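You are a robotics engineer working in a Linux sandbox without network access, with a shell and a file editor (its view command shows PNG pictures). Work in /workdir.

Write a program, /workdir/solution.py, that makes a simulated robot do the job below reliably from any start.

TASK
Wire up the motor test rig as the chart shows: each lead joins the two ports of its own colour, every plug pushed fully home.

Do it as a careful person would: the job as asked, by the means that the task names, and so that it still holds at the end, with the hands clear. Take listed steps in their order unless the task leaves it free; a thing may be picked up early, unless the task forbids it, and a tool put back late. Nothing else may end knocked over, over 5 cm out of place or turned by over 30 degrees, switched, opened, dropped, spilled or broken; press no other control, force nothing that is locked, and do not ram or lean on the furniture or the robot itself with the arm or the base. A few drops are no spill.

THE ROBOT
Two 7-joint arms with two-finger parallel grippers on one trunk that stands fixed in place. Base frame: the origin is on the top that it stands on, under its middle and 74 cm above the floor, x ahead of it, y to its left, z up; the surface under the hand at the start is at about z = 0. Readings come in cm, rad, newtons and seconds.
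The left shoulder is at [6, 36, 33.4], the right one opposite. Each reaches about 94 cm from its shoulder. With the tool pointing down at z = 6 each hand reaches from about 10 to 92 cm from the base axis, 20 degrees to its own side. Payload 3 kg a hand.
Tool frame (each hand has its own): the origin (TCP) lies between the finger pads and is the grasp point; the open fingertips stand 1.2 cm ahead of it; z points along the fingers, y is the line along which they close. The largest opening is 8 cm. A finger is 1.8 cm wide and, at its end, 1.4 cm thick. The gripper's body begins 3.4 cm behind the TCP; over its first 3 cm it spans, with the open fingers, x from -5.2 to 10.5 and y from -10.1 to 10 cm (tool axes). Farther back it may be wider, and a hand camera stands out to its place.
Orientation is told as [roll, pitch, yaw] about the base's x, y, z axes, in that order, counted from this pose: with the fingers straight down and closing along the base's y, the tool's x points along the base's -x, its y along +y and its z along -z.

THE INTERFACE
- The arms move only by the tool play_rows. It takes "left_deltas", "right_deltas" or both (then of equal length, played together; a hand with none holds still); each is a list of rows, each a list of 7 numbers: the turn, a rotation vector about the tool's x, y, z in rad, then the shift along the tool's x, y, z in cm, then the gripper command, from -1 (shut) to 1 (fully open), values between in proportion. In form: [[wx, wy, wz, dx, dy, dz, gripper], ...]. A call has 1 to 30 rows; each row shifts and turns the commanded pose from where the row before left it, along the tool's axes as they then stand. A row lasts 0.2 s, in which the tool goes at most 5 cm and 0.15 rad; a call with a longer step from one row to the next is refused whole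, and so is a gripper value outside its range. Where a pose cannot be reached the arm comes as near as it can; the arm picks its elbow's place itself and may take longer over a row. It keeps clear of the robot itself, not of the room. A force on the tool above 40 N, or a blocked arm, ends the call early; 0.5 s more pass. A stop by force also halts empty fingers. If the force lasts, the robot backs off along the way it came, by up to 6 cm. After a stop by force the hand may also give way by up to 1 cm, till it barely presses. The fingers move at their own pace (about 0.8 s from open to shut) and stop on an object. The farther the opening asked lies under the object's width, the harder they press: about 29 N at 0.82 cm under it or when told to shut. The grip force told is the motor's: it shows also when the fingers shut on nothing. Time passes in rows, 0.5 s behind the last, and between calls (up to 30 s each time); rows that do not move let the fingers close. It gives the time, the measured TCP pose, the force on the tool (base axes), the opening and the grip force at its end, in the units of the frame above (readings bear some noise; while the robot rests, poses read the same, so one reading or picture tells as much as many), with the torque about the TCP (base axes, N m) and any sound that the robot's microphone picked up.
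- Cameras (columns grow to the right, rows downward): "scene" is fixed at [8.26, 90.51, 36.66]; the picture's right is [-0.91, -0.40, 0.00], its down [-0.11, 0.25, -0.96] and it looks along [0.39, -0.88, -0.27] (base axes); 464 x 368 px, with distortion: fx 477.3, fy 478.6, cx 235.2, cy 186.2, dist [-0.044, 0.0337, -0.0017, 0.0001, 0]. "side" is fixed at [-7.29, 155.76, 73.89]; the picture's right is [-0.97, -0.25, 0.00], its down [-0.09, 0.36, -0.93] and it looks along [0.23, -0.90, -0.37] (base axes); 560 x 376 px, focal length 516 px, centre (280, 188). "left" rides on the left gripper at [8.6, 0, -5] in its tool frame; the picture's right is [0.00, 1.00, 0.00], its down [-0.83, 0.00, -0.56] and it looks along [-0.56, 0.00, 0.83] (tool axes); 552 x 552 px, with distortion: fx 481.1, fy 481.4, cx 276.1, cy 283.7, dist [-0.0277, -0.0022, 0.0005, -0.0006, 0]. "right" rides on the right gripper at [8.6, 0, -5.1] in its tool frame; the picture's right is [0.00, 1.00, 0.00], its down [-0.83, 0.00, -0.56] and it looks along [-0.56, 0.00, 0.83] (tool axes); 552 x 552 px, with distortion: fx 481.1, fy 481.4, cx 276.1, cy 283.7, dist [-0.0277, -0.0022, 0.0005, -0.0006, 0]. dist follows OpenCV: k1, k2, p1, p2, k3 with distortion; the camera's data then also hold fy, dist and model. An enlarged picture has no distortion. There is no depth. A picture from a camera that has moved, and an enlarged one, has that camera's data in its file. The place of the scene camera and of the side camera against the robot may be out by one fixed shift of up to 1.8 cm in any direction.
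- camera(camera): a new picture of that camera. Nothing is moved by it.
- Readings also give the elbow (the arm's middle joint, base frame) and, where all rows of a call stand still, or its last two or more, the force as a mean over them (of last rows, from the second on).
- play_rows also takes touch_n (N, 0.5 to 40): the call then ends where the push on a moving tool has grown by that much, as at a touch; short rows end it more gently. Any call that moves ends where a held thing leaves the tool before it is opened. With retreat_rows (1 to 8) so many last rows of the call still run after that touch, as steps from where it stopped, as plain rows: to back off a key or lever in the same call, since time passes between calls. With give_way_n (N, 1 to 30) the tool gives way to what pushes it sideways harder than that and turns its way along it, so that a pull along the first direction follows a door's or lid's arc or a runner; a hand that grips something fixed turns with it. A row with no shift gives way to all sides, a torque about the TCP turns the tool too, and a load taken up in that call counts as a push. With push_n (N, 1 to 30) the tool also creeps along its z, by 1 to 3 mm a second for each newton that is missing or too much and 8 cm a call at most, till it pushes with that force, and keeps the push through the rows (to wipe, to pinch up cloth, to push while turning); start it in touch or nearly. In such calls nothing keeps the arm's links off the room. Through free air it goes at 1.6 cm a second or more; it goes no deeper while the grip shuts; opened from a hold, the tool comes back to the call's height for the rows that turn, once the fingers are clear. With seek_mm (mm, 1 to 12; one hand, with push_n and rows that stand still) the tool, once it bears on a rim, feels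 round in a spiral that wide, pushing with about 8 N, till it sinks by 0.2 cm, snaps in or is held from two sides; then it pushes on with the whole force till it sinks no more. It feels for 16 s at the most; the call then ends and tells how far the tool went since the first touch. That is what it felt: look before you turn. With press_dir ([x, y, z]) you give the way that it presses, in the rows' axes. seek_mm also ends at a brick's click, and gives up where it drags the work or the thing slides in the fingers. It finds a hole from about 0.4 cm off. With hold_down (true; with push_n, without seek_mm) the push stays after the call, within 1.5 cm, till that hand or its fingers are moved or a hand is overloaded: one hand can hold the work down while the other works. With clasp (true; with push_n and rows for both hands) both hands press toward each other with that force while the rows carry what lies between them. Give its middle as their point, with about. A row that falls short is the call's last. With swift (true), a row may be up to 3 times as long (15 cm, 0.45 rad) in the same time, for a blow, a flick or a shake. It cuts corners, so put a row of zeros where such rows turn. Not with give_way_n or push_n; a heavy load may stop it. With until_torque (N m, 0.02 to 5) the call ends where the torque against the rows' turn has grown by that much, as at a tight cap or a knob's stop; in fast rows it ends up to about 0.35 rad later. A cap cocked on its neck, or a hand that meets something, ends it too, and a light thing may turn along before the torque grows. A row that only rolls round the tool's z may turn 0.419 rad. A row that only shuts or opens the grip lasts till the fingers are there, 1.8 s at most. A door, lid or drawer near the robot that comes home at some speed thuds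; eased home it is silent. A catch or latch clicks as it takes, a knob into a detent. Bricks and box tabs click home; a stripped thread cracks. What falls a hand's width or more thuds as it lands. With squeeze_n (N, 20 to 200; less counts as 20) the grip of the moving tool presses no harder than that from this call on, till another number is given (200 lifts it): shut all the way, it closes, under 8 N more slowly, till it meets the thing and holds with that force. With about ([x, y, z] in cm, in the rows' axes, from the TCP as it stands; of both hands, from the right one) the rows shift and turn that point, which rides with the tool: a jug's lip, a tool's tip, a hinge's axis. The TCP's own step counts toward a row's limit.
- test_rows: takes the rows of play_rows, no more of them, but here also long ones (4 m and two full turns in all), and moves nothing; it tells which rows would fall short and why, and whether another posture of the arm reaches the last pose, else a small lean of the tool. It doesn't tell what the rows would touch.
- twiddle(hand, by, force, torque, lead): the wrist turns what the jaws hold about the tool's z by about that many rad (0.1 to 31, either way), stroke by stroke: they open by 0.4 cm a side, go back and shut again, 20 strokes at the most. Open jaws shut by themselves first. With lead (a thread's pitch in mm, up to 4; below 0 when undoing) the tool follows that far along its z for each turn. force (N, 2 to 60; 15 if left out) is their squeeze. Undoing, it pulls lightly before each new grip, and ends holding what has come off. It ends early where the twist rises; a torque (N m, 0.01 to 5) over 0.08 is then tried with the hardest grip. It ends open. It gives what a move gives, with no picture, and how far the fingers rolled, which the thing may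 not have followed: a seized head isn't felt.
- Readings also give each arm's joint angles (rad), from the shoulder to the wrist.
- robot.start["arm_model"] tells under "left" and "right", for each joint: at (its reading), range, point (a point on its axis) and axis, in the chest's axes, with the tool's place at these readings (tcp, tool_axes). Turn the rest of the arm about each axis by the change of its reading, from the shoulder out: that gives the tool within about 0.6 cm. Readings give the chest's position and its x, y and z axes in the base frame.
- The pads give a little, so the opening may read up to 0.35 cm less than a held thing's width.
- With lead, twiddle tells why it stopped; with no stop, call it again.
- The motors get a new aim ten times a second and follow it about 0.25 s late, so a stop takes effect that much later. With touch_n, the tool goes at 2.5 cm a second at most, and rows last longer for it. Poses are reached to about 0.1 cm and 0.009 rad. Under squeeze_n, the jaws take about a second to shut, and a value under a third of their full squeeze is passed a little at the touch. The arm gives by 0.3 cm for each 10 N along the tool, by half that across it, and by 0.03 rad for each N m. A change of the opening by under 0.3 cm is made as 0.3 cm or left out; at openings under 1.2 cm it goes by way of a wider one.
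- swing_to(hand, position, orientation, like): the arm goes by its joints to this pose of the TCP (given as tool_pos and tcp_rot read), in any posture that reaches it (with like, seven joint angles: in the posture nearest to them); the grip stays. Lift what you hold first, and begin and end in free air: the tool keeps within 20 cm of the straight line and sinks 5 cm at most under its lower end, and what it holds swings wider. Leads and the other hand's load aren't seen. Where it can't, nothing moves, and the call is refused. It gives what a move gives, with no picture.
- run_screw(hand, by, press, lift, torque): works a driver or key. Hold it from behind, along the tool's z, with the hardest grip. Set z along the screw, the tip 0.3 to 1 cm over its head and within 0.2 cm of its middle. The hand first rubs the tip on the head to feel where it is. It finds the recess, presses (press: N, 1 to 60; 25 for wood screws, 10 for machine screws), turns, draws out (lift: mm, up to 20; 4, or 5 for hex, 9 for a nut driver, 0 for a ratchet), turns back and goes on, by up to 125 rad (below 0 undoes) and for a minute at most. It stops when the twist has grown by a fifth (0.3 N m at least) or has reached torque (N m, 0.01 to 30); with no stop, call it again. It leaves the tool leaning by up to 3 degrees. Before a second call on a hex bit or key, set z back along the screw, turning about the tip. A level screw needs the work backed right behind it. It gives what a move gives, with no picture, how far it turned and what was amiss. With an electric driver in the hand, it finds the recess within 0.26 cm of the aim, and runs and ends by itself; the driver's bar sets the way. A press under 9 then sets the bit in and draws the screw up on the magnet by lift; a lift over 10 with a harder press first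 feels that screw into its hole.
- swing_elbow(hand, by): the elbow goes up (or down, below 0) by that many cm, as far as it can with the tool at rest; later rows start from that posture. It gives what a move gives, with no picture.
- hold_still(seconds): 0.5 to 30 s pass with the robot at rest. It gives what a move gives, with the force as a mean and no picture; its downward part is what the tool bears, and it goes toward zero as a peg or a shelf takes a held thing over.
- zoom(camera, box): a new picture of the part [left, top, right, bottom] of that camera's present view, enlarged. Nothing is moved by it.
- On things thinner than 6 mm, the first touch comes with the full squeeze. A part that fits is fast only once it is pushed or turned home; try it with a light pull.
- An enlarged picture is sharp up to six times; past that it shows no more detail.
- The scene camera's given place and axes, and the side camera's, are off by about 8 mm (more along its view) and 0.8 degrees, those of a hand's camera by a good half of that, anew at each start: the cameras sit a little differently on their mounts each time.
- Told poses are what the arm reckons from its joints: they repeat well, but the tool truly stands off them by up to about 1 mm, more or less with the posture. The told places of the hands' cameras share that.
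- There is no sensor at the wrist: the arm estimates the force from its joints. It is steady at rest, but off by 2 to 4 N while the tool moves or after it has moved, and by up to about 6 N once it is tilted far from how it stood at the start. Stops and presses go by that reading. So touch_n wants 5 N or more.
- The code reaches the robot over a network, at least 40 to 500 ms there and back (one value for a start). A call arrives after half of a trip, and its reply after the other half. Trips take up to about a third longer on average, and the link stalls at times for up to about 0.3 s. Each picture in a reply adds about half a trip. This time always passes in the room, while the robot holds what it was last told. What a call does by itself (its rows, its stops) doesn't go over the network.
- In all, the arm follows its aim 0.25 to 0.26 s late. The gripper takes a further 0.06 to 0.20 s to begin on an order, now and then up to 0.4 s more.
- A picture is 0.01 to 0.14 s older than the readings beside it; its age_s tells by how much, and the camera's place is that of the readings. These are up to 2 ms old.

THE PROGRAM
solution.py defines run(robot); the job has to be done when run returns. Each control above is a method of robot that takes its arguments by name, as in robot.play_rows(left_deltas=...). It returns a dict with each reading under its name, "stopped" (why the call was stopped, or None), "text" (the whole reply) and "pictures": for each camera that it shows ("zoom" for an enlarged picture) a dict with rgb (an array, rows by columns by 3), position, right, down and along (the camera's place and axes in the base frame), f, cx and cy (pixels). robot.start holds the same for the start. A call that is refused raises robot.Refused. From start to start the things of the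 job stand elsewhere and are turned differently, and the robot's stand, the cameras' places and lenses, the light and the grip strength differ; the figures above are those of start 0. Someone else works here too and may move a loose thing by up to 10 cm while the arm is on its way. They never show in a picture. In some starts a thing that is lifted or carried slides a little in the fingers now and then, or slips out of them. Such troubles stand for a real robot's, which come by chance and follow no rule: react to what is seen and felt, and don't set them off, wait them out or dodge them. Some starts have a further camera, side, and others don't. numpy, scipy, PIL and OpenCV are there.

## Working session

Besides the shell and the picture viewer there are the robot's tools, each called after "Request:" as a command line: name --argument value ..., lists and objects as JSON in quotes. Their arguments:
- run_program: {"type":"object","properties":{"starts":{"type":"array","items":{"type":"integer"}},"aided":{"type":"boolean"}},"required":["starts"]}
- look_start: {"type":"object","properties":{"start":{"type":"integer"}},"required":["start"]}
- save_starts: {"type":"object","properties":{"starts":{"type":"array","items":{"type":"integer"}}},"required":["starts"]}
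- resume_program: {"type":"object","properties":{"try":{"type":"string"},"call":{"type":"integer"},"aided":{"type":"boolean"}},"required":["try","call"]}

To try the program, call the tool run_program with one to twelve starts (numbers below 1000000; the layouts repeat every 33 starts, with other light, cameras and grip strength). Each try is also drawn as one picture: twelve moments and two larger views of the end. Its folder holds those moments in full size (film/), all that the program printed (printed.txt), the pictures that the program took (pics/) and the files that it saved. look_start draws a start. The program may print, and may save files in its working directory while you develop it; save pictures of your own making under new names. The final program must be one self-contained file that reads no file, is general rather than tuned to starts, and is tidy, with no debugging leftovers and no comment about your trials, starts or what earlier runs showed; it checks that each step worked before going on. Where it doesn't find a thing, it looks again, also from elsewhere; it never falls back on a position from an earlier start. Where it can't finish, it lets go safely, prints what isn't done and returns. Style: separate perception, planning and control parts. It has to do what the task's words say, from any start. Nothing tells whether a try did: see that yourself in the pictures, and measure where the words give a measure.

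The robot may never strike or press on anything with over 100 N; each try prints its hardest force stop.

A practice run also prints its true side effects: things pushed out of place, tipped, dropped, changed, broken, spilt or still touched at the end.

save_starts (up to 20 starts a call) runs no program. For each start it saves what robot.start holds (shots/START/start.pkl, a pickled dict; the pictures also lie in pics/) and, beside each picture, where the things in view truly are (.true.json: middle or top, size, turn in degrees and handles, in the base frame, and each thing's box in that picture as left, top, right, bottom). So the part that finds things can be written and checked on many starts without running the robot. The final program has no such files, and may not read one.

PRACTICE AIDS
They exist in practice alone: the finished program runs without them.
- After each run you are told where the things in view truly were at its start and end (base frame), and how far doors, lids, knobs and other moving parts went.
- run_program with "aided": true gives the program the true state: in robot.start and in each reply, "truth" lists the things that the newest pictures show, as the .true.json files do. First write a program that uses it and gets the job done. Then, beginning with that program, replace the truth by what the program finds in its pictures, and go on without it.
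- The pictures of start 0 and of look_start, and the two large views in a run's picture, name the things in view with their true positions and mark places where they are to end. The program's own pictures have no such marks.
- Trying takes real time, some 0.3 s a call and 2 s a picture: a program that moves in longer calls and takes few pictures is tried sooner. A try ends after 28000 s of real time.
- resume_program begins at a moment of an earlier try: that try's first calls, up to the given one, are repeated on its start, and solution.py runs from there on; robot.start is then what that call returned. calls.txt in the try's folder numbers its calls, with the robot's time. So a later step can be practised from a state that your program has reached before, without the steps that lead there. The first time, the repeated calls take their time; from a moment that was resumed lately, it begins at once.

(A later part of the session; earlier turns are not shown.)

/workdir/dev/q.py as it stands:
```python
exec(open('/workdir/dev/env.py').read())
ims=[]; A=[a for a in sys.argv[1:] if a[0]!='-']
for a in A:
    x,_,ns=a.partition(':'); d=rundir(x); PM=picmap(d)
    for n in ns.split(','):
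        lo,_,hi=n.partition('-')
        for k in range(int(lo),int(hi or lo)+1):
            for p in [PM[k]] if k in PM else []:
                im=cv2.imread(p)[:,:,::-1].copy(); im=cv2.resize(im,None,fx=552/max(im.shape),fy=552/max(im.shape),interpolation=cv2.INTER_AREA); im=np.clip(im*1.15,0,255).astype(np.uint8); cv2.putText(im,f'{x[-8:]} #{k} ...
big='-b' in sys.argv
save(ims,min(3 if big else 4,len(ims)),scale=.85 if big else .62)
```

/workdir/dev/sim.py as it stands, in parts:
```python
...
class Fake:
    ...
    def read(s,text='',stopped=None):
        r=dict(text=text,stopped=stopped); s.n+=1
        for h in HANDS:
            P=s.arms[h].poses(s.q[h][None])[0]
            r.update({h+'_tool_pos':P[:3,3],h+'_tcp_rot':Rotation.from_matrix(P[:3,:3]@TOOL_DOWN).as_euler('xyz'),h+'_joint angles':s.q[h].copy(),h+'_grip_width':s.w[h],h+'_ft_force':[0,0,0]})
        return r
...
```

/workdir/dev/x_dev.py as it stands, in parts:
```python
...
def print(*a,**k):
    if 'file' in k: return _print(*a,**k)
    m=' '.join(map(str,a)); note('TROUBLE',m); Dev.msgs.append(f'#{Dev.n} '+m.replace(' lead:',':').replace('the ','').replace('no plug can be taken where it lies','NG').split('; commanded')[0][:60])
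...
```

View /workdir/dev/a.png

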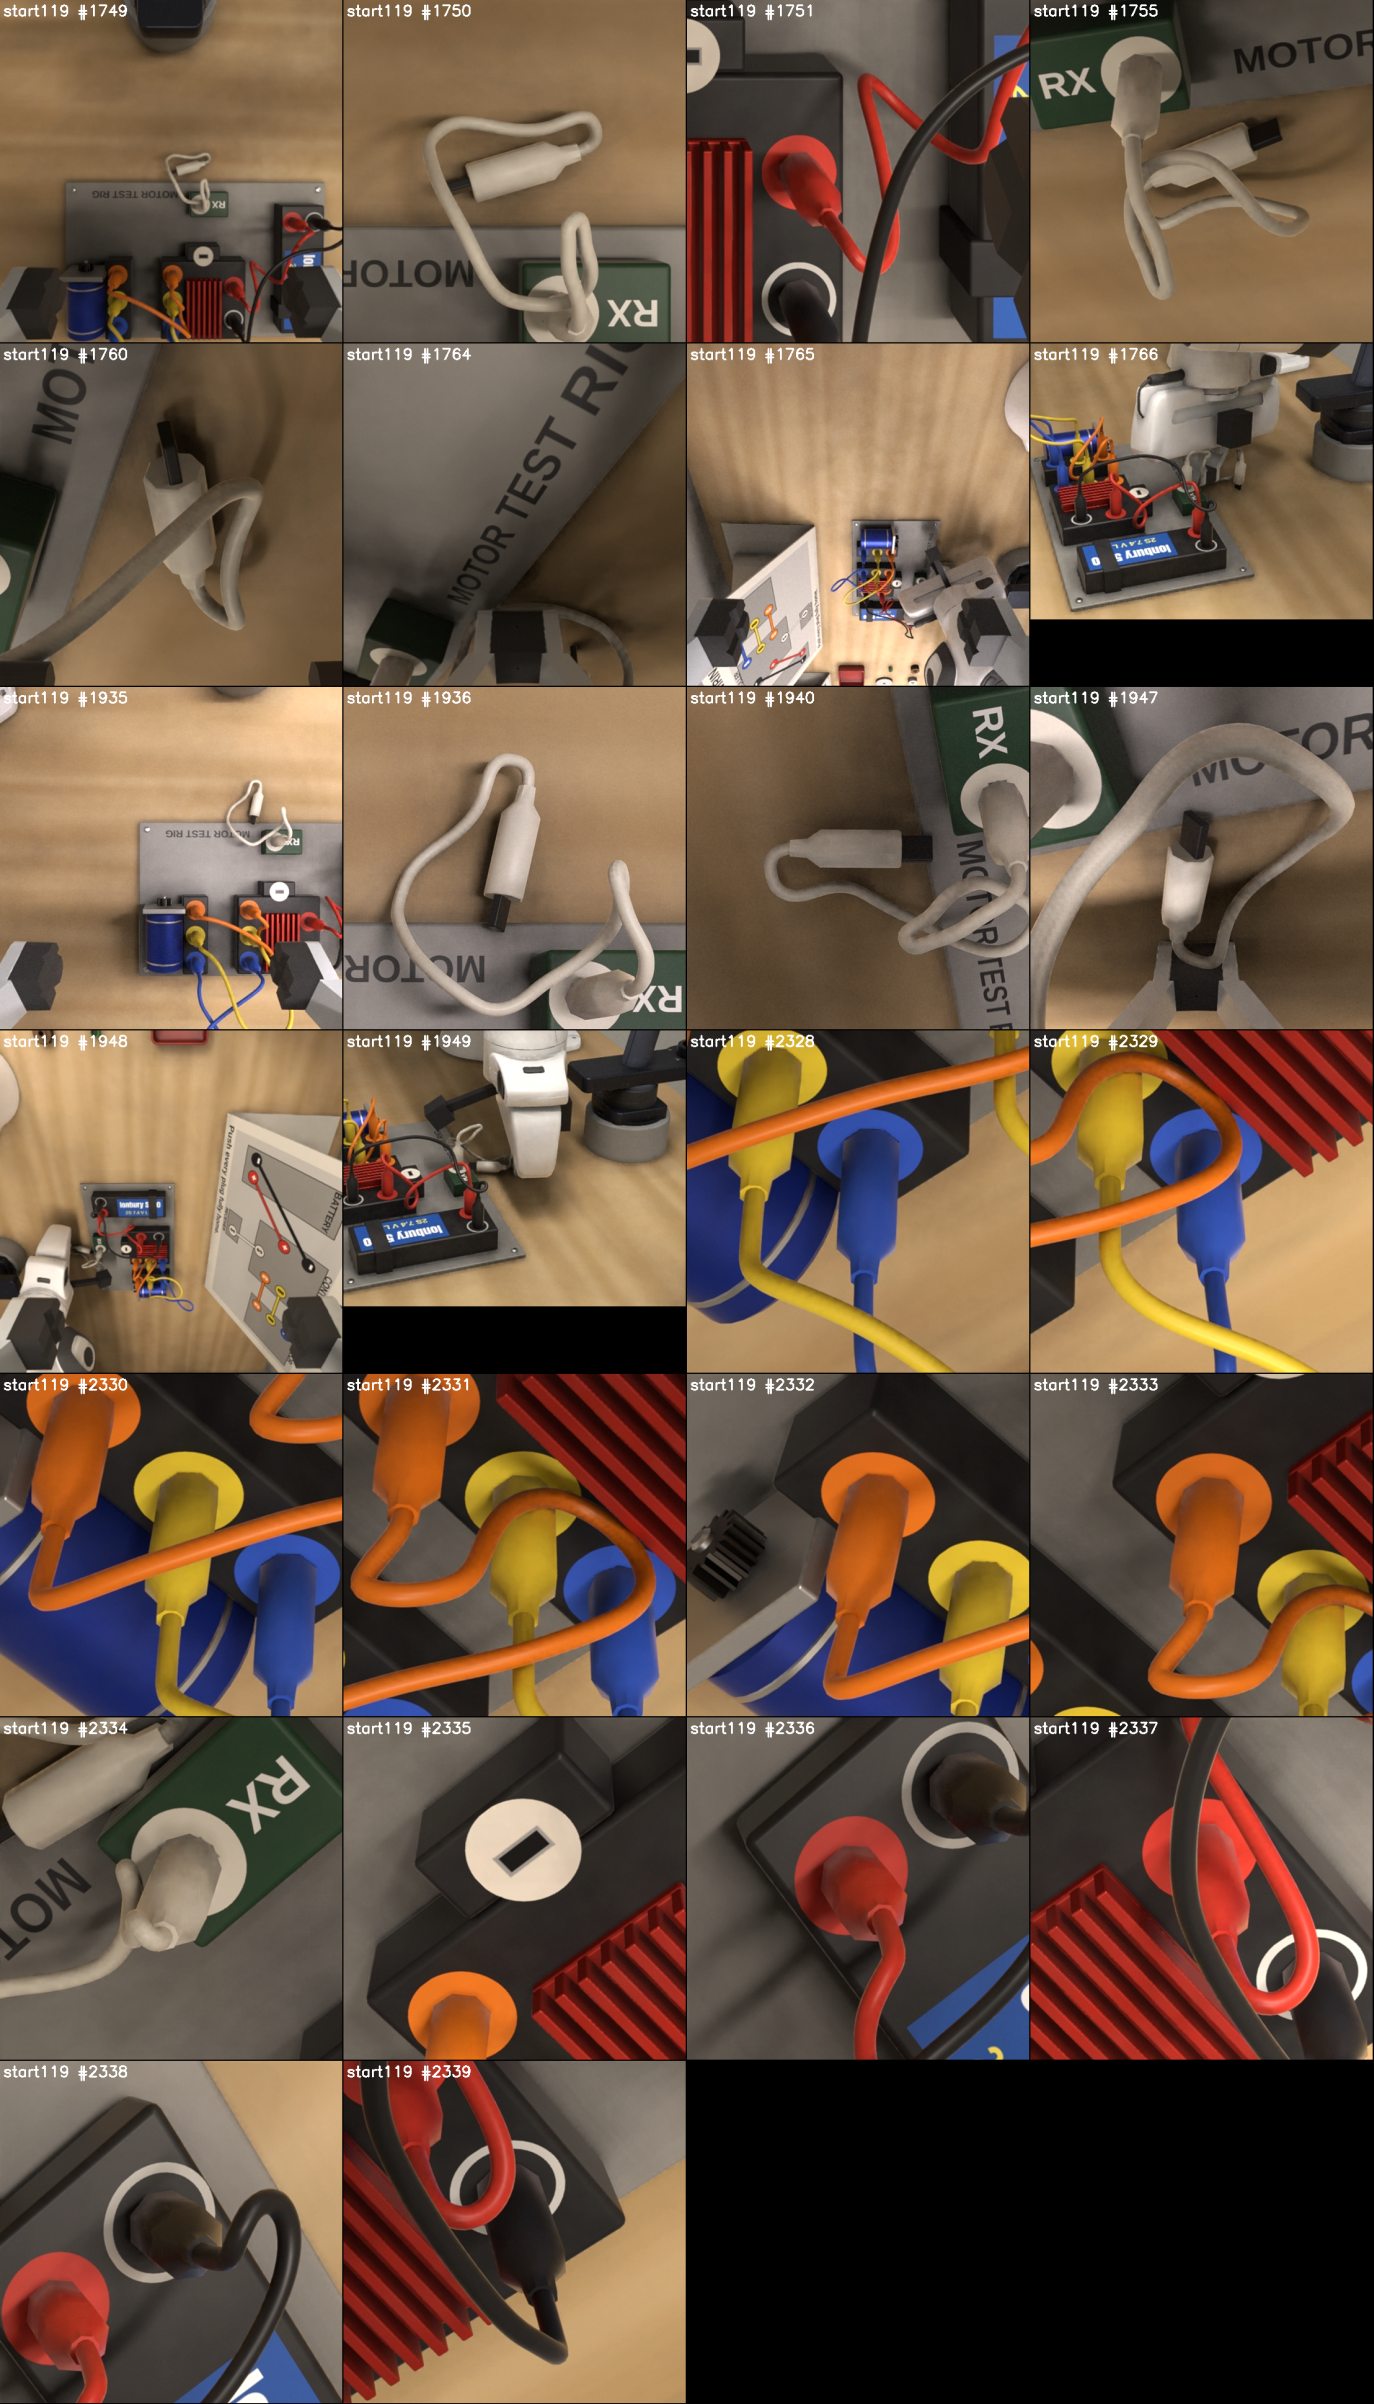

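```bash
cd /workdir && sed -n '1150,1324p' runs/089_start119/log.txt | sed 's/ cpu.*//; s/  */ /g; s/moved.*fit/fit/' | grep -v "swin\|zoom" | cut -c1-130 | head -110
```

```text
 #862 t1784 play l [30.66 0.37 17.77] [ 54 46 120] w 1.1 F [-2. 0. -0.] 
 #863 t1786 play r [29.32 -2.09 18.04] [ 5 -20 58] w 3.01 F [ 2. -0. 0.] 
 #864 t1789 play r [28.8 -3.77 22.7 ] [ 5 -20 58] w 3.01 F [ 1. -2. -0.] {'touch_n': 10} 
> measure_hold left
 fit 64 hold white tip [ 0.04 -0.01 3.25] tilt [1. 0.] abs -90 fit 0.78
 fit 65 blade white tip [0.14 0.01 3.26] tilt [5. 1.] abs 77 fit 0.73
> plug_in left white>9
> push_blade_home left white>9 .
> line_up_blade left white>9 .
 #870 t1803 play l [22.4 3.38 12.87] [ 0 -5 -13] w 1.1 F [-1. -1. 0.] 
 #872 t1804 play l [22.26 3.43 10.36] [ 0 -5 -14] w 1.1 F [-1. 0. 1.] 
 #874 t1806 play l [22.22 3.37 7.89] [ 0 -5 -13] w 1.1 F [-0. -0. -0.] 
 fit 66 blade white tip [0.34 0.14 3.22] tilt [5. 1.] abs 87 fit 0.76
 #876 t1810 play l [22.29 3.29 9.45] [ 0 -5 -13] w 1.1 F [-0. -1. 0.] 
 #878 t1812 play l [22.54 3.18 7.9 ] [-1 -5 -3] w 1.1 F [-1. -0. -1.] 
 disc [0.07 0.05 0. ]
> tap_for_slot left .
 #881 t1818 play l [23.15 3.37 5.59] [ 0 -5 -4] w 1.1 F [-1. -0. 1.] {'touch_n': 7} the force on the tool changed by as much as wa
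 #881 tap want [0.05 0.67] got [ 0.16 0.64 -0.22] tw 0 F [-1. -0. 1.] 
 #883 t1822 play l [22.33 3.27 5.45] [-1 -5 -3] w 1.1 F [-2. 0. 0.] {'touch_n': 7} the force on the tool changed by as much as was
 #883 tap want [0.05 0.07] got [0.01 0.08 0.14] tw 0 F [-2. 0. 0.] 
 #885 t1827 play l [22.18 3.3 5.4 ] [-1 -5 -3] w 1.1 F [-0. -1. 2.] {'touch_n': 7} the force on the tool changed by as much as was
 #885 tap want [ 0.09 -0.01] got [ 0.04 -0.07 0.19] tw 0 F [-0. -1. 2.] 
 #887 t1830 play l [22.35 3.4 5.58] [-1 -5 -3] w 1.1 F [ 0. -0. 0.] {'touch_n': 7} the force on the tool changed by as much as was
 #887 tap want [0.13 0.11] got [0.17 0.11 0.01] tw 0 F [ 0. -0. 0.] 
 #889 t1834 play l [22.45 3.31 5.57] [-1 -5 -3] w 1.1 F [0. 1. 0.] {'touch_n': 7} the force on the tool changed by as much as was 
 #889 tap want [0.05 0.19] got [0.05 0.2 0.02] tw 0 F [0. 1. 0.] 
 #891 t1839 play l [22.23 3.22 5.52] [-1 -5 -3] w 1.1 F [-0. -1. 0.] {'touch_n': 7} the force on the tool changed by as much as wa
 #891 tap want [-0.03 -0.01] got [-0.04 -0.02 0.07] tw 0 F [-0. -1. 0.] 
 #893 t1843 play l [22.47 3.15 5.57] [-1 -5 -4] w 1.1 F [-0. -1. 0.] {'touch_n': 7} the force on the tool changed by as much as wa
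 #893 tap want [-0.07 0.15] got [-0.09 0.23 0.02] tw 0 F [-0. -1. 0.] 
 #895 t1847 play l [22.21 3.31 5.4 ] [-1 -5 -3] w 1.1 F [-1. -0. 2.] {'touch_n': 7} the force on the tool changed by as much as wa
 #895 tap want [ 0.13 -0.01] got [ 0.06 -0.05 0.19] tw 0 F [-1. -0. 2.] 
 #897 t1852 play l [22.27 3.18 5.54] [-1 -5 -4] w 1.1 F [-0. -1. 1.] {'touch_n': 7} the force on the tool changed by as much as wa
 #897 tap want [-0.11 0.07] got [-0.07 0.03 0.05] tw 0 F [-0. -1. 1.] 
 #899 t1856 play l [22.28 3.34 5.4 ] [-1 -5 -4] w 1.1 F [-1. 0. 2.] {'touch_n': 7} the force on the tool changed by as much as was
 #899 tap want [ 0.17 -0.01] got [0.09 0.04 0.19] tw 0 F [-1. 0. 2.] 
 #900 t1859 play l [22.28 3.35 5.34] [-1 -5 -4] w 1.1 F [-2. 1. 7.] {'push_n': 5, 'give_way_n': 2} 
 #901 t1860 play l [22.29 3.45 8.62] [-1 -5 -4] w 1.1 F [-1. -0. -0.] 
> measure_hold left .
 fit 67 hold white tip [-0.14 0.12 3.43] tilt [0. 1.] abs 86 fit 0.74
 fit 68 blade white tip [0.27 0.07 3.29] tilt [ 9. -0.] abs 35 fit 0.53
> line_up_blade left white>9 .
 #903 t1863 play l [22.3 3.23 13.08] [ 0 0 -3] w 1.1 F [ 0. -0. -0.] 
 #905 t1865 play l [22.29 3.4 10.58] [ 0 0 -4] w 1.1 F [-1. -1. 0.] 
 #907 t1868 play l [22.34 3.41 8.14] [ 0 -1 -3] w 1.1 F [-2. -1. -0.] 
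 fit 69 blade white tip [0.14 0.09 3.32] tilt [ 4. -0.] abs 84 fit 0.7
 #909 t1871 play l [22.3 3.38 9.59] [ 0 0 -3] w 1.1 F [-1. -0. -1.] 
 #911 t1874 play l [22.33 3.18 7.98] [ 0 -5 -6] w 1.1 F [-1. 1. 0.] 
 disc [0.08 0.02 0. ]
> tap_for_slot left .
 #914 t1880 play l [22.96 3.29 5.56] [ 0 -4 -6] w 1.1 F [-0. 0. 0.] {'touch_n': 7} the force on the tool changed by as much as was
 #914 tap want [0.02 0.68] got [ 0.04 0.63 -0.1 ] tw 0 F [-0. 0. 0.] 
 #916 t1884 play l [22.31 3.24 5.42] [ 0 -4 -6] w 1.1 F [-0. 2. 2.] {'touch_n': 7} the force on the tool changed by as much as was
 #916 tap want [0.02 0.08] got [-0.02 0.1 0.14] tw 0 F [-0. 2. 2.] 
 #918 t1889 play l [22.2 3.31 5.4 ] [ 0 -4 -6] w 1.1 F [-1. -0. 0.] {'touch_n': 7} the force on the tool changed by as much as was
 #918 tap want [ 0.02 -0. ] got [ 0.05 -0.01 0.16] tw 0 F [-1. -0. 0.] 
 #920 t1894 play l [22.26 3.31 5.38] [ 1 -5 -6] w 1.1 F [-1. -1. 3.] {'touch_n': 7} the force on the tool changed by as much as wa
 #920 tap want [0.1 0.12] got [0.08 0.06 0.18] tw 0 F [-1. -1. 3.] 
 #922 t1898 play l [22.35 3.25 5.4 ] [ 0 -4 -6] w 1.1 F [-1. -1. 2.] {'touch_n': 7} the force on the tool changed by as much as wa
 #922 tap want [0.02 0.2 ] got [-0.01 0.14 0.16] tw 0 F [-1. -1. 2.] 
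 #924 t1902 play l [22.32 3.21 5.48] [ 0 -4 -6] w 1.1 F [-1. -0. 1.] {'touch_n': 7} the force on the tool changed by as much as wa
 #924 tap want [-0.1 0.04] got [-0.05 0.11 0.08] tw 0 F [-1. -0. 1.] 
 #926 t1907 play l [22.32 3.3 5.38] [ 0 -4 -6] w 1.1 F [ 0. -2. 3.] {'touch_n': 7} the force on the tool changed by as much as was
 #926 tap want [0.1 0.16] got [0.04 0.12 0.18] tw 0 F [ 0. -2. 3.] 
 #928 t1911 play l [22.2 3.27 5.38] [ 0 -4 -6] w 1.1 F [-0. -1. 2.] {'touch_n': 7} the force on the tool changed by as much as was
 #928 tap want [-0.06 -0.04] got [ 0.01 -0. 0.18] tw 0 F [-0. -1. 2.] 
 #930 t1916 play l [22.22 3.36 5.41] [ 0 -4 -6] w 1.1 F [-2. -3. 3.] {'touch_n': 7} the force on the tool changed by as much as wa
 #930 tap want [0.18 0.04] got [ 0.12 -0.01 0.15] tw 0 F [-2. -3. 3.] 
 #932 t1920 play l [22.41 3.27 5.55] [ 0 -5 -6] w 1.1 F [-1. 0. 0.] {'touch_n': 7} the force on the tool changed by as much as was
 #932 tap want [0.02 0.24] got [0.02 0.21 0.01] tw 0 F [-1. 0. 0.] 
 #933 t1922 play l [22.41 3.26 5.52] [ 0 -5 -6] w 1.1 F [-2. 1. 5.] {'push_n': 5, 'give_way_n': 2} 
 #934 t1924 play l [22.47 3.32 8.79] [ 0 -5 -6] w 1.1 F [-0. -0. -1.] 
> measure_hold left .
 fit 70 hold white tip [0.02 0.12 3.3 ] tilt [ 5. -0.] abs 84 fit 0.73
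 fit 71 blade white tip [0.39 0.09 3.16] tilt [10. -0.] abs 36 fit 0.53
> line_up_blade left white>9 .
 #936 t1927 play l [22.17 3.45 12.98] [ 0 -4 -6] w 1.1 F [ 0. -2. 1.] 
 #938 t1929 play l [22.2 3.33 10.4 ] [ 0 -4 -6] w 1.1 F [-1. -1. 0.] 
 #940 t1931 play l [22.21 3.3 7.86] [ 0 -4 -6] w 1.1 F [-2. 1. 0.] 
 fit 72 blade white tip [0.18 0.1 3.19] tilt [ 4. -0.] abs 83 fit 0.72
 #942 t1934 play l [22.23 3.4 9.43] [ 0 -4 -6] w 1.1 F [-1. -1. -1.] 
 #944 t1937 play l [22.42 3.26 7.82] [ 0 -4 -7] w 1.1 F [-1. -1. -1.] 
 disc [0.05 0.05 0. ]
> tap_for_slot left .
 #947 t1942 play l [23.11 3.28 5.53] [ 0 -4 -7] w 1.1 F [-2. -1. 1.] {'touch_n': 7} the force on the tool changed by as much as wa
 #947 tap want [0.05 0.65] got [ 0.05 0.7 -0.2 ] tw 0 F [-2. -1. 1.] 
 #949 t1947 play l [22.21 3.29 5.35] [ 0 -4 -7] w 1.1 F [-0. -1. 2.] {'touch_n': 7} the force on the tool changed by as much as wa
 #949 tap want [0.05 0.05] got [0.04 0.04 0.18] tw 0 F [-0. -1. 2.] 
 #951 t1952 play l [22.29 3.3 5.34] [ 0 -4 -7] w 1.1 F [-1. 1. 2.] {'touch_n': 7} the force on the tool changed by as much as was 
 #951 tap want [0.09 0.13] got [0.04 0.12 0.19] tw 0 F [-1. 1. 2.] 
 #953 t1956 play l [22.16 3.45 5.53] [ 0 -4 -7] w 1.1 F [-1. -1. -1.] {'touch_n': 7} the force on the tool changed by as much as w
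 #953 tap want [ 0.13 -0.03] got [ 0.19 -0.01 -0. ] tw 0 F [-1. -1. -1.] 
 #955 t1960 play l [22.2 3.23 5.36] [ 0 -4 -7] w 1.1 F [-0. 1. 3.] {'touch_n': 7} the force on the tool changed by as much as was 
 #955 tap want [-0.07 0.05] got [-0.02 0.03 0.17] tw 0 F [-0. 1. 3.] 
 #957 t1965 play l [22.1 3.27 5.31] [ 0 -4 -7] w 1.1 F [-1. -0. 2.] {'touch_n': 7} the force on the tool changed by as much as was
 #957 tap want [ 0.05 -0.07] got [ 0.02 -0.07 0.22] tw 0 F [-1. -0. 2.] 
 #959 t1969 play l [22.28 3.41 5.48] [ 0 -4 -7] w 1.1 F [-1. -1. 0.] {'touch_n': 7} the force on the tool changed by as much as wa
 #959 tap want [0.17 0.09] got [0.16 0.11 0.05] tw 0 F [-1. -1. 0.] 
 #961 t1973 play l [22.35 3.24 5.49] [ 0 -4 -7] w 1.1 F [-0. -0. -1.] {'touch_n': 7} the force on the tool changed by as much as w
 #961 tap want [-0.07 0.13] got [-0.01 0.18 0.04] tw 0 F [-0. -0. -1.] 
 #963 t1977 play l [22.42 3.38 5.5 ] [ 0 -3 -7] w 1.1 F [-1. -1. 1.] {'touch_n': 7} the force on the tool changed by as much as wa
 #963 tap want [0.13 0.21] got [0.11 0.22 0.03] tw 0 F [-1. -1. 1.] 
 #965 t1981 play l [22.13 3.14 5.47] [ 0 -4 -7] w 1.1 F [-0. -2. 0.] {'touch_n': 7} the force on the tool changed by as much as wa
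 #965 tap want [-0.11 -0.03] got [-0.12 -0.03 0.06] tw 0 F [-0. -2. 0.] 
 #966 t1984 play l [22.13 3.17 5.43] [ 0 -4 -7] w 1.1 F [-1. -1. 4.] {'push_n': 5, 'give_way_n': 2} 
 #967 t1985 play l [22.13 3.14 8.81] [ 0 -4 -7] w 1.1 F [-0. -0. -0.] 
> measure_hold left .
 fit 73 hold white tip [-0.37 0.13 3.42] tilt [-3. -0.] abs 83 fit 0.79
 fit 74 blade white tip [-0.2 0.12 3.35] tilt [-1. -1.] abs 39 fit 0.63
```

```bash
cd /workdir && sed -n '1437,1604p' runs/089_start119/log.txt | sed 's/ cpu.*//; s/  */ /g; s/moved.*fit/fit/' | grep "fit\|tap want" | cut -c1-100 | head -40; python3 dev/q.py 089_start119:838-848,859,866-880,902-908
```

```text
 fit 78 blade white tip [-0.49 -0.05 3.2 ] tilt [-12. 3.] abs 49 fit 0.57
 #1094 tap want [-0.02 0.64] got [-0.06 0.62 0.08] tw 0 F [-1. -2. 2.] 
 #1096 tap want [-0.02 0.04] got [ 0.01 0.1 -0.01] tw 0 F [ 1. -1. 2.] 
 #1098 tap want [-0.02 -0.04] got [ 0. -0.13 0.15] tw 0 F [ 0. -2. 4.] 
 #1100 tap want [-0.1 0.04] got [-0.13 0.04 -0.02] tw 0 F [-1. -2. 1.] 
 #1102 tap want [ 0.06 -0. ] got [0.05 0.08 0. ] tw 0 F [-0. -2. 1.] 
 #1104 tap want [-0.1 0.16] got [-0.08 0.1 -0.01] tw 0 F [ 1. -1. 2.] 
 #1106 tap want [-0.06 -0.04] got [-0.04 -0.01 0.06] tw 0 F [ 1. -1. 2.] 
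 #1108 tap want [ 0.1 -0.04] got [ 0.09 -0.04 0.17] tw 0 F [ 0. -2. 3.] 
 #1110 tap want [0.02 0.2 ] got [-0. 0.2 0. ] tw 0 F [ 2. -0. 2.] 
 #1112 tap want [-0.14 -0.08] got [-0.06 -0.07 0.1 ] tw 0 F [ 2. -0. 4.] 
 fit 79 hold white tip [ 0.4 -0.1 3.03] tilt [ 7. -0.] abs -75 fit 0.6
 fit 80 blade white tip [ 0.57 -0.08 3.05] tilt [11. 0.] abs -69 fit 0.56
 fit 81 blade white tip [ 0.13 -0.08 3.04] tilt [3. 1.] abs -72 fit 0.6
 #1127 tap want [-0.02 0.63] got [-0.05 0.61 -0.15] tw 0 F [ 1. -2. 3.] 
 #1129 tap want [-0.02 0.03] got [0. 0.07 0.18] tw 0 F [ 1. -1. 3.] 
 #1131 tap want [-0.02 -0.05] got [-0.01 -0. 0.16] tw 0 F [ 1. -1. 2.] 
 #1133 tap want [-0.14 0.03] got [-0.1 -0.01 0.07] tw 0 F [ 0. -1. 2.] 
 #1135 tap want [0.1 0.03] got [0.05 0.01 0.06] tw 0 F [ 1. -1. 2.] 
 #1137 tap want [-0.1 0.11] got [-0.03 0.06 0.17] tw 0 F [-1. -0. 3.] 
 #1139 tap want [0.06 0.15] got [0.01 0.18 0.21] tw 0 F [ 2. -1. 1.] 
 #1141 tap want [ 0.06 -0.09] got [ 0.1 -0.1 0. ] tw 0 F [ 1. -1. -0.] 
 #1143 tap want [-0.06 -0.09] got [-0.09 -0.1 0.01] tw 0 F [-1. -0. 0.] 
 #1145 tap want [-0.1 0.15] got [-0.05 0.18 0.14] tw 0 F [1. 0. 4.] 
 fit 82 hold white tip [ 0.2 -0.05 3.13] tilt [8. 1.] abs -73 fit 0.66
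 fit 83 blade white tip [ 0.58 -0.08 3.03] tilt [19. 1.] abs -64 fit 0.54
 fit 84 blade white tip [ 0.19 -0.06 3.05] tilt [7. 1.] abs -69 fit 0.6
 #1160 tap want [-0.01 0.64] got [ 0.07 0.67 -0.11] tw 0 F [ 1. -1. 3.] 
 #1162 tap want [-0.01 0.04] got [0. 0.09 0.18] tw 0 F [-0. -1. 4.] 
 #1164 tap want [-0.01 -0.04] got [ 0.04 -0. 0.18] tw 0 F [ 1. -2. 4.] 
 #1166 tap want [-0.09 0. ] got [-0.05 0.01 0.15] tw 0 F [-0. -3. 2.] 
 #1168 tap want [-0.09 0.12] got [-0.19 0.05 -0.01] tw 0 F [ 2. -1. 1.] 
 #1170 tap want [0.11 0.08] got [0.11 0.09 0.02] tw 0 F [ 1. -2. 3.] 
 #1172 tap want [0.03 0.16] got [0.06 0.14 0.15] tw 0 F [-1. -2. 4.] 
 #1174 tap want [-0.09 0.12] got [-0.14 0.18 0.03] tw 0 F [-1. -2. 2.] 
 #1176 tap want [-0.01 -0.12] got [-0.03 -0.19 0.02] tw 0 F [-0. -1. 2.] 
 #1178 tap want [ 0.11 -0.08] got [ 0.08 -0.04 0.02] tw 0 F [-0. -2. 2.] 
 fit 85 hold white tip [ 0.26 -0.06 3.11] tilt [11. 1.] abs -69 fit 0.61
 fit 86 blade white tip [ 0.18 -0.06 3.2 ] tilt [9. 0.] abs -76 fit 0.6
 fit 87 blade white tip [ 0.12 -0.04 3.14] tilt [7. 1.] abs -74 fit 0.64
```

View /workdir/dev/a.png

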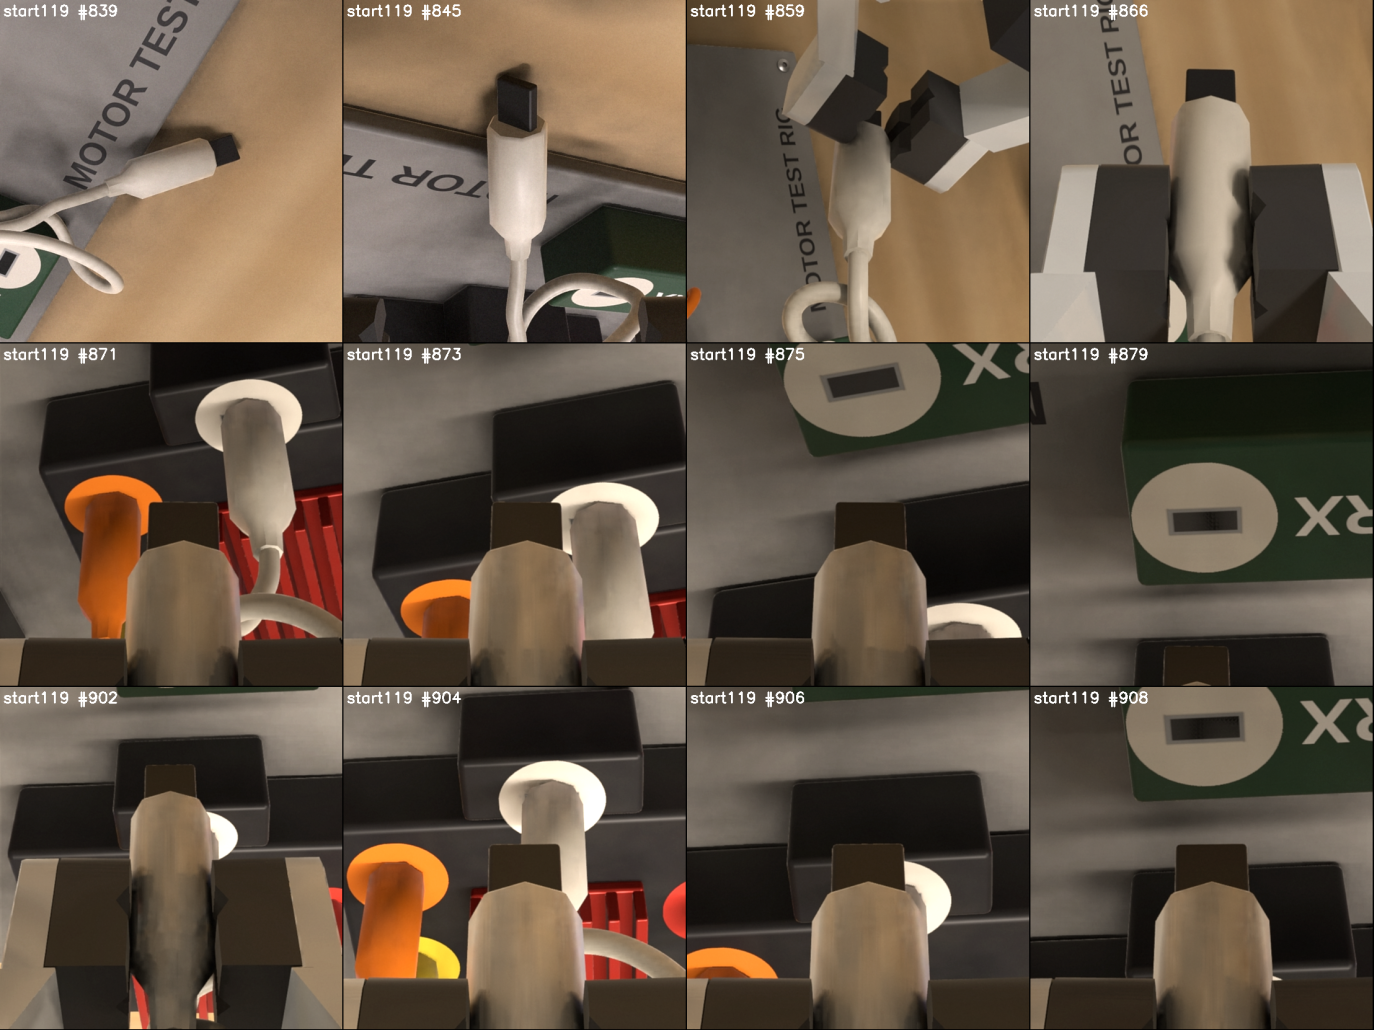

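```bash
cd /workdir && cat > dev/taps.py <<'EOF'
import re,glob,sys,numpy as np,collections
rows=[]
for f in sorted(glob.glob('runs/07[5-8]_*/log.txt')+glob.glob('runs/08[4-9]_*/log.txt')+glob.glob('runs/09*_*/log.txt')+glob.glob('runs/1*_*/log.txt')):
    T=open(f).read()
    for b in T.split('> line_up_blade')[1:]:
        b=re.split(r'> (?:leave_plug|recover)',b)[0]
        fit=re.search(r'blade white tip \[(.*?)\] tilt \[(.*?)\] abs (-?\d+).* fit ([\d.]+)',b)
        taps=[(int(m[1]),np.fromstring(m[2],sep=' '),int(m[3])) for m in re.finditer(r'#(\d+) tap want \[.*?\] got \[(.*?)\] tw (-?\d+)',b)]
        if len(taps)<2 or not fit: continue
        z=[t[1][2] for t in taps[1:]]
        rows.append((f[5:-8],taps[0][0],int(fit[3]),float(fit[4]),z,'rock' if 'rock_home' in b else '', 'snap' if 'snap' in b else '',len(re.findall("'push_n': 24",b))))
print(len(rows),'entered',sum(bool(r[5]) for r in rows),'snapped',sum(bool(r[6]) for r in rows))
print('taps needed',collections.Counter(len(r[4]) for r in rows if r[5]))
Z=np.concatenate([r[4] for r in rows]); print(np.histogram(Z,np.arange(-.1,.95,.05))[0])
for lo,hi in((0,30),(30,60),(60,75),(75,91)):
    R=[r for r in rows if lo<=abs(r[2])<hi]; print('abs',lo,hi,len(R),'failed',sum(not r[6] for r in R),'mean taps',round(np.mean([len(r[4]) for r in R]),1))
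for r in rows:
    if not r[6] or len(r[4])>4: print(*r[:4],' '.join(f'{100*v:.0f}' for v in r[4]),*r[5:])
EOF
python3 dev/taps.py | cut -c1-150 | head -80; sed -n '/^def track_blade/,/^def \|^class /p' src/d3_plugs.py; sed -n '/^class PlugShape/,/^def /p' src/b_things.py
```

```text
391 entered 185 snapped 194
taps needed Counter({1: 62, 3: 30, 2: 29, 5: 15, 4: 15, 7: 12, 6: 8, 8: 7, 9: 7})
[  2 175 961 203 345 508 116  43  33  36   9   1   0   0   1   0   0   0
   0   0]
abs 0 30 160 failed 76 mean taps 6.5
abs 30 60 94 failed 58 mean taps 6.6
abs 60 75 95 failed 31 mean taps 4.9
abs 75 91 42 failed 32 mean taps 7.7
075_start48 461 -63 0.64 13 22 9 14 6 1 0 19 22   0
075_start48 494 -67 0.73 13 3 3 4 38 rock snap 1
075_start49 474 -36 0.81 15 6 12 13 12 11 2 11 12   0
075_start49 507 -22 0.75 18 -0 0 13 6 0 35 rock snap 1
075_start50 448 -60 0.6 17 -0 8 17 17 5 1 7 1   0
075_start50 481 -63 0.72 21 -1 9 16 27 rock snap 2
075_start50 551 7 0.65 6 1 8 -0 7 2 8 -0 7   0
075_start51 440 -25 0.72 19 0 2 6 6 26 rock snap 1
075_start54 502 3 0.68 14 16 14 -1 15 1 1 14 3   0
075_start54 535 9 0.66 9 3 7 0 2 -1 3 2 3   0
075_start54 568 11 0.65 2 10 12 4 2 8 3 2 7   0
075_start54 601 7 0.66 9 3 11 1 9 8 11 6 11  snap 0
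075_start56 434 57 0.74 12 -1 15 10 16 2 7 17 2   0
075_start56 467 55 0.69 16 17 15 2 2 18 16 -1 11   0
075_start56 500 59 0.74 15 13 16 8 16 5 1 16 3   0
075_start56 597 -4 0.76 17 16 1 10 1 17 3 16 2   0
075_start56 630 3 0.82 15 -2 3 0 13 22 rock snap 5
075_start59 432 -52 0.69 9 -0 18 4 14 20 6 6 11   0
075_start59 468 -45 0.69 1 -0 0 1 2 1 19 1 19   0
075_start59 570 3 0.69 18 2 2 16 18 15 16 3 3   0
075_start59 603 4 0.75 11 5 17 18 4 4 5 5 7   0
075_start59 636 3 0.81 12 16 2 15 2 17 7 10 17   0
076_start60 507 11 0.82 11 1 -0 12 1 13 -2 -1 5   0
076_start60 540 14 0.71 12 0 -2 15 -1 -1 17 3 0   0
076_start60 575 19 0.74 11 2 9 1 3 19 -0 26 rock snap 1
076_start61 459 -41 0.75 0 2 5 1 1 2 1 4 6   0
076_start61 494 -31 0.65 1 2 1 1 2 2 2 2 8   0
076_start61 531 -24 0.68 -0 4 -1 2 -0 0 2 -2 1   0
076_start61 567 -22 0.71 -2 -1 -1 1 1 -1 -0 12 2  snap 0
076_start61 677 -81 0.78 16 12 12 4 12 4 5 6 8   0
076_start61 710 -73 0.75 15 18 18 10 17 17 1 5 21   0
076_start61 804 -5 0.76 32 rock  10
076_start61 832 -14 0.65 9 8 13 7 4 3 2 6 1   0
076_start61 865 -21 0.66 19 1 -0 1 20 -0 1 20 30 rock snap 1
076_start62 650 64 0.7 19 12 12 -1 12 11 17 21 1   0
076_start63 457 -41 0.75 20 -4 11 -1 24 rock snap 2
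076_start64 426 -46 0.72 18 -1 19 16 23 rock snap 1
076_start65 472 -22 0.71 22 -0 21 -1 35 rock snap 1
076_start67 482 30 0.78 17 21 -1 2 15 0 13 13 16   0
076_start68 584 -9 0.78 19 18 8 2 24 rock snap 1
076_start69 641 75 0.75 13 13 1 0 4 10 0 12 11   0
076_start69 674 74 0.77 14 14 6 16 4 7 2 14 2   0
076_start69 707 75 0.76 17 14 5 17 15 9 15 8 7   0
076_start69 740 69 0.76 14 2 15 22 5 0 19 19 1  snap 0
077_start70 528 -35 0.77 1 -2 -1 2 4 4 9 1 -1   0
077_start70 565 -29 0.66 10 -1 -3 -2 5 -1 1 -2 2   0
077_start70 602 -24 0.67 -3 0 3 -2 11 0 4 0 3   0
077_start70 638 -22 0.68 5 -3 2 3 3 5 2 4 11  snap 0
077_start70 864 60 0.68 17 16 16 19 16 18 1 2 17   0
077_start70 897 62 0.72 17 -2 17 16 14 6 15 -3 -1   0
077_start70 930 64 0.72 10 -1 19 14 18 6 2 1 32 rock snap 1
077_start71 565 -28 0.76 2 7 1 14 17 1 7 24 rock snap 2
077_start73 406 -67 0.66 18 16 13 18 24 rock snap 1
077_start73 481 -83 0.72 14 14 14 -3 3 12 14 9 0   0
077_start73 514 -82 0.73 13 -0 12 11 11 3 11 2 1   0
077_start73 547 -78 0.69 15 14 11 3 3 3 4 16 15   0
077_start75 829 -21 0.64 5 -1 1 2 5 0 1 3 4   0
077_start75 864 -21 0.69 13 -0 1 4 1 5 1 2 17   0
077_start75 897 -21 0.68 3 -2 5 5 43 rock snap 1
077_start75 967 -3 0.75 5 -1 -1 4 29 rock snap 1
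077_start76 660 50 0.7 12 -1 19 0 12 13 6 14 1   0
077_start76 693 39 0.59 31 rock  10
077_start76 721 32 0.59 15 5 8 17 5 7 14 4 5   0
077_start76 754 23 0.68 7 -2 1 14 -1 -0 1 0 1  snap 0
077_start77 480 -33 0.74 19 13 14 -3 1 11 -1 4 15   0
077_start77 575 -7 0.78 21 2 16 14 0 16 -1 -1 3   0
077_start77 608 -15 0.8 17 2 18 14 19 7 19 19 4   0
077_start77 641 -18 0.81 2 2 -1 -0 5 1 19 5 3   0
077_start77 674 -18 0.79 22 3 1 22 8 -0 4 4 20   0
077_start77 894 -75 0.73 15 1 15 17 11 32 rock snap 1
077_start78 491 7 0.67 11 -0 13 10 -2 12 -1 -1 3   0
077_start78 524 8 0.69 8 -1 -3 -0 0 9 1 -0 7   0
def track_blade(views, shape, hold):
    """Like fit_blade, for a held plug; of the two rolls that look alike, it keeps to the hold's."""
    seen, fit = fit_blade(views, [0.02] * len(views), shape, squared(hold), (0.25, 0.15, 0.25, 0.03, 0.15))
    return seen @ turn("z", np.pi * (seen[:3, 0] @ hold[:3, 0] < 0)), fit


def locate_resting_plug(views, shape, guess, room):
class PlugShape:
    """A plug's measures back from its tip. Its frame lies at the tip, with z along the pin
    and x along the wide side of a flat blade. It turns about its middle, or where fingers have it in the hold."""

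    def __init__(self, colour, hold=None):
        self.colour, self.keyed = colour, colour == "white"
        self.pin_colour = "black" if self.keyed else "brass"
        self.pin, self.radius = (0.92, 0.6) if self.keyed else (1.38, 0.55)
        self.shoulder = self.pin + 2.47
        self.middle = (self.pin + self.shoulder) / 2
        self.neck = self.shoulder + 0.43
        self.end = self.neck + 0.43
        self.pivot = self.middle if hold is None else (hold[2, 3] - FINGERTIP + self.shoulder) / 2

    @staticmethod
    def points(poses, *behind):
        return apply(poses, [(0, 0, -s) for s in behind])

    def centre(self, poses):
        return apply(poses, (0, 0, -self.middle))

    def nudge(self, values):
        """A shift along the plug's x, y and z, and a turn about x, y and maybe z through the pivot."""
        pivot = make_pose((0, 0, -self.pivot))
        return pivot @ small_pose(np.r_[values, 0][:6]) @ inverse(pivot)


def seated_pose(rig, port, shape):
```

```bash
cd /workdir && grep -n -i "blade\|slot" src/b_things.py src/d3_plugs.py src/d1_rig.py | cut -c1-170; sed -n '/^def blade_/,/^def track_plug/p' src/d3_plugs.py | head -80; ls dev/x_*.py; python3 dev/taps.py | awk 'NR>7' | wc -l
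```

```text
src/b_things.py:8:BLADE_WIDTH, BLADE_THICKNESS = 0.8, 0.25
src/b_things.py:36:    and x along the wide side of a flat blade. It turns about its middle, or where fingers have it in the hold."""
src/b_things.py:62:    """A plug that is home in the port, its blade along the rig's y."""
src/d3_plugs.py:95:def plug_edges(view, shape, pose, bladed):
src/d3_plugs.py:96:    """For each of the plug's parts: the points of its outline, their normals, and whether it is the blade."""
src/d3_plugs.py:98:        return np.concatenate([ring(radius, 8 if bladed else 32) - behind * UP for behind, radius in rings])
src/d3_plugs.py:110:    elif bladed:
src/d3_plugs.py:111:        for corners in blade_faces(shape, eye):
src/d3_plugs.py:119:def blade_faces(shape, eye):
src/d3_plugs.py:120:    """The corners of those faces of a blade that are well seen from a place in the plug's frame."""
src/d3_plugs.py:122:    corners = middle + signs * (BLADE_WIDTH, BLADE_THICKNESS, shape.pin) / 2
src/d3_plugs.py:140:    for points, normals, is_blade in plug_edges(view, shape, pose, freedoms == 6):
src/d3_plugs.py:145:                               max(int((0.07 if freedoms == 6 else 0.11) / spacing), 3), is_blade)
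src/d3_plugs.py:157:    spread by how much the guess may be off (as in PlugShape.nudge; a sixth value brings in the blade).
src/d3_plugs.py:188:def fit_blade(views, doubts, shape, guess, spread):
src/d3_plugs.py:189:    """The pose of a plug with a blade, whose roll may be any, and the share of its outline that fits."""
src/d3_plugs.py:221:def track_blade(views, shape, hold):
src/d3_plugs.py:222:    """Like fit_blade, for a held plug; of the two rolls that look alike, it keeps to the hold's."""
src/d3_plugs.py:223:    seen, fit = fit_blade(views, [0.02] * len(views), shape, squared(hold), (0.25, 0.15, 0.25, 0.03, 0.15))
src/d3_plugs.py:250:    """By how much a lying plug has to be turned about its axis to have its blade as the views show it."""
src/d3_plugs.py:251:    seen, _ = fit_blade(views, [1e-3] + [0.05] * (len(views) - 1), shape, plug, (0.05, 0.05, 0.05, 0.02, 0.02))
def blade_faces(shape, eye):
    """The corners of those faces of a blade that are well seen from a place in the plug's frame."""
    signs, middle = np.array(list(itertools.product((-1, 1), repeat=3))), -shape.pin / 2 * UP
    corners = middle + signs * (BLADE_WIDTH, BLADE_THICKNESS, shape.pin) / 2
    return [corners[signs[:, axis] * facing > 0] for axis, facing in enumerate(unit(eye - middle))
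            if abs(facing) > 0.05 and (axis < 2 or facing > 0)]


def edge_strengths(view, pixels, width, from_dark):
    """How clearly the colour changes, or turns lighter, at each of the pixels, which run in rows (0 to 1)."""
    profiles = np.pad(np.log(lookup(view.image, pixels) + 8), ((0, 0), (width, width), (0, 0)), "edge")
    sums = np.cumsum(profiles, 1)
    steps = (sums[:, 2 * width:] + sums[:, :-2 * width] - 2 * sums[:, width:-width]) / (0.55 * width)
    return np.tanh(length(np.maximum(steps, 0) if from_dark else steps))


def edge_terms(view, shape, pose, reach, freedoms):
    """For points on the plug's outline: how a small move of the plug shifts them outward, their normals,
    and how far out the picture has the edge (cm; NaN where it has none)."""
    scale, offsets, rows = view.scale(shape.centre(pose)), np.linspace(-1, 1, 41) * (reach + 0.06), []
    spacing = offsets[1] - offsets[0]
    for points, normals, is_blade in plug_edges(view, shape, pose, freedoms == 6):
        shown = view.shows(apply(pose, points))
        points, normals = points[shown], normals[shown]
        pixels = view.project(apply(pose, points))
        steps = edge_strengths(view, pixels[:, None] + normals[:, None] * offsets[:, None] * scale,
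                               max(int((0.07 if freedoms == 6 else 0.11) / spacing), 3), is_blade)
        at = np.clip((steps - 0.2 * np.abs(offsets) / reach).argmax(1), 1, len(offsets) - 2)
        before, peak, after = (np.take_along_axis(steps, at[:, None] + d, 1)[:, 0] for d in (-1, 0, 1))
        fraction = np.clip((before - after) / np.minimum(2 * (before + after - 2 * peak), -1e-6), -0.5, 0.5)
        found = np.where(peak > 0.35, offsets[at] + (fraction + 0.5) * spacing, np.nan)
        moves = [view.project(apply(pose @ shape.nudge(0.01 * axis), points)) - pixels for axis in np.eye(freedoms)]
        rows.append(((np.array(moves) * normals).sum(-1).T / (0.01 * scale), normals, found))
    return [np.concatenate(column) for column in zip(*rows)]


def fit_outline(views, doubts, shape, guess, spread, first=0.0, reaches=(0.45, 0.35, 0.22, 0.15, 0.12)):
    """Lay the plug's outline on the pictures. doubts tells by how much each view may be shifted (cm), and
    spread by how much the guess may be off (as in PlugShape.nudge; a sixth value brings in the blade).
    Gives the pose and, for each view, by how much the outline's points miss their edges."""
    count = len(spread)
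    values = np.r_[first + np.zeros(count), np.zeros(3 * len(views))]
    spread = np.r_[spread, np.ravel([(doubt, doubt, 0.03) for doubt in doubts])]
    for reach in reaches:
        terms, misses, pose = [], [], guess @ shape.nudge(values[:count])
        for view, at in zip(views, itertools.count(count, 3)):
            slide = values[at:at + 2] @ view.pose[:3, :2].T
            moves, normals, found = edge_terms(view, shape, shifted(pose, slide), reach, count)
            terms.append(np.pad(moves, ((0, 0), (0, 3 * len(views)))))
            terms[-1][:, at:at + 3] = np.column_stack([normals, np.ones(len(normals))])
            misses.append(found - values[at + 2])
        valid = np.isfinite(np.concatenate(misses))
        all_terms, all_misses = np.concatenate(terms)[valid], np.concatenate(misses)[valid]
        change = np.zeros(len(values))
        for noise in reach * np.array([1, 0.5, 0.3, 0.2, 0.15]):
            weights = 1 / (0.05 ** 2 * (1 + ((all_misses - all_terms @ change) / noise) ** 2))
            change = np.linalg.solve(all_terms.T * weights @ all_terms + np.diag(spread ** -2.0),
                                     all_terms.T * weights @ all_misses - values / spread ** 2)
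        values += change
    misses = [np.nan_to_num(miss - term @ change, nan=1) for term, miss in zip(terms, misses)]
    return guess @ shape.nudge(values[:count]), misses


def fit_plug(*arguments):
    """Like fit_outline, but gives for each view the share of the outline that fits."""
    pose, misses = fit_outline(*arguments)
    return pose, [np.sum(np.abs(miss) < 0.045) / (len(miss) + 10) for miss in misses]


def fit_blade(views, doubts, shape, guess, spread):
    """The pose of a plug with a blade, whose roll may be any, and the share of its outline that fits."""
    def fitted(start, *steps):
        mix = (inverse(start) @ guess)[:3, :3] ** 2
        turned = np.sqrt(np.r_[mix @ np.square(spread[:3]), mix[:2, :2] @ np.square(spread[3:]), 0.05])
        pose, misses = fit_outline(views, doubts, shape, start, turned, *steps)
        hits = np.exp(-(np.concatenate(misses) / 0.025) ** 2)
        return -np.sum(hits - 0.2), pose, hits.mean()

    _, rough, _ = ranked(fitted(guess @ turn("z", roll)) for roll in np.arange(-90, 90, 15) * DEG)[0]
    return ranked(fitted(rough @ turn("z", roll), 0.0, (0.08, 0.06, 0.04))
dev/x_dev.py
dev/x_e1.py
dev/x_e10.py
dev/x_e11.py
dev/x_e12.py
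dev/x_e13.py
dev/x_e14.py
dev/x_e2.py
dev/x_e3.py
dev/x_e4.py
dev/x_e5.py
dev/x_e6.py
dev/x_e7.py
dev/x_e8.py
dev/x_e9.py
dev/x_film.py
dev/x_pop.py
dev/x_res.py
dev/x_survey.py
dev/x_t1.py
dev/x_t2.py
dev/x_t3.py
262
```

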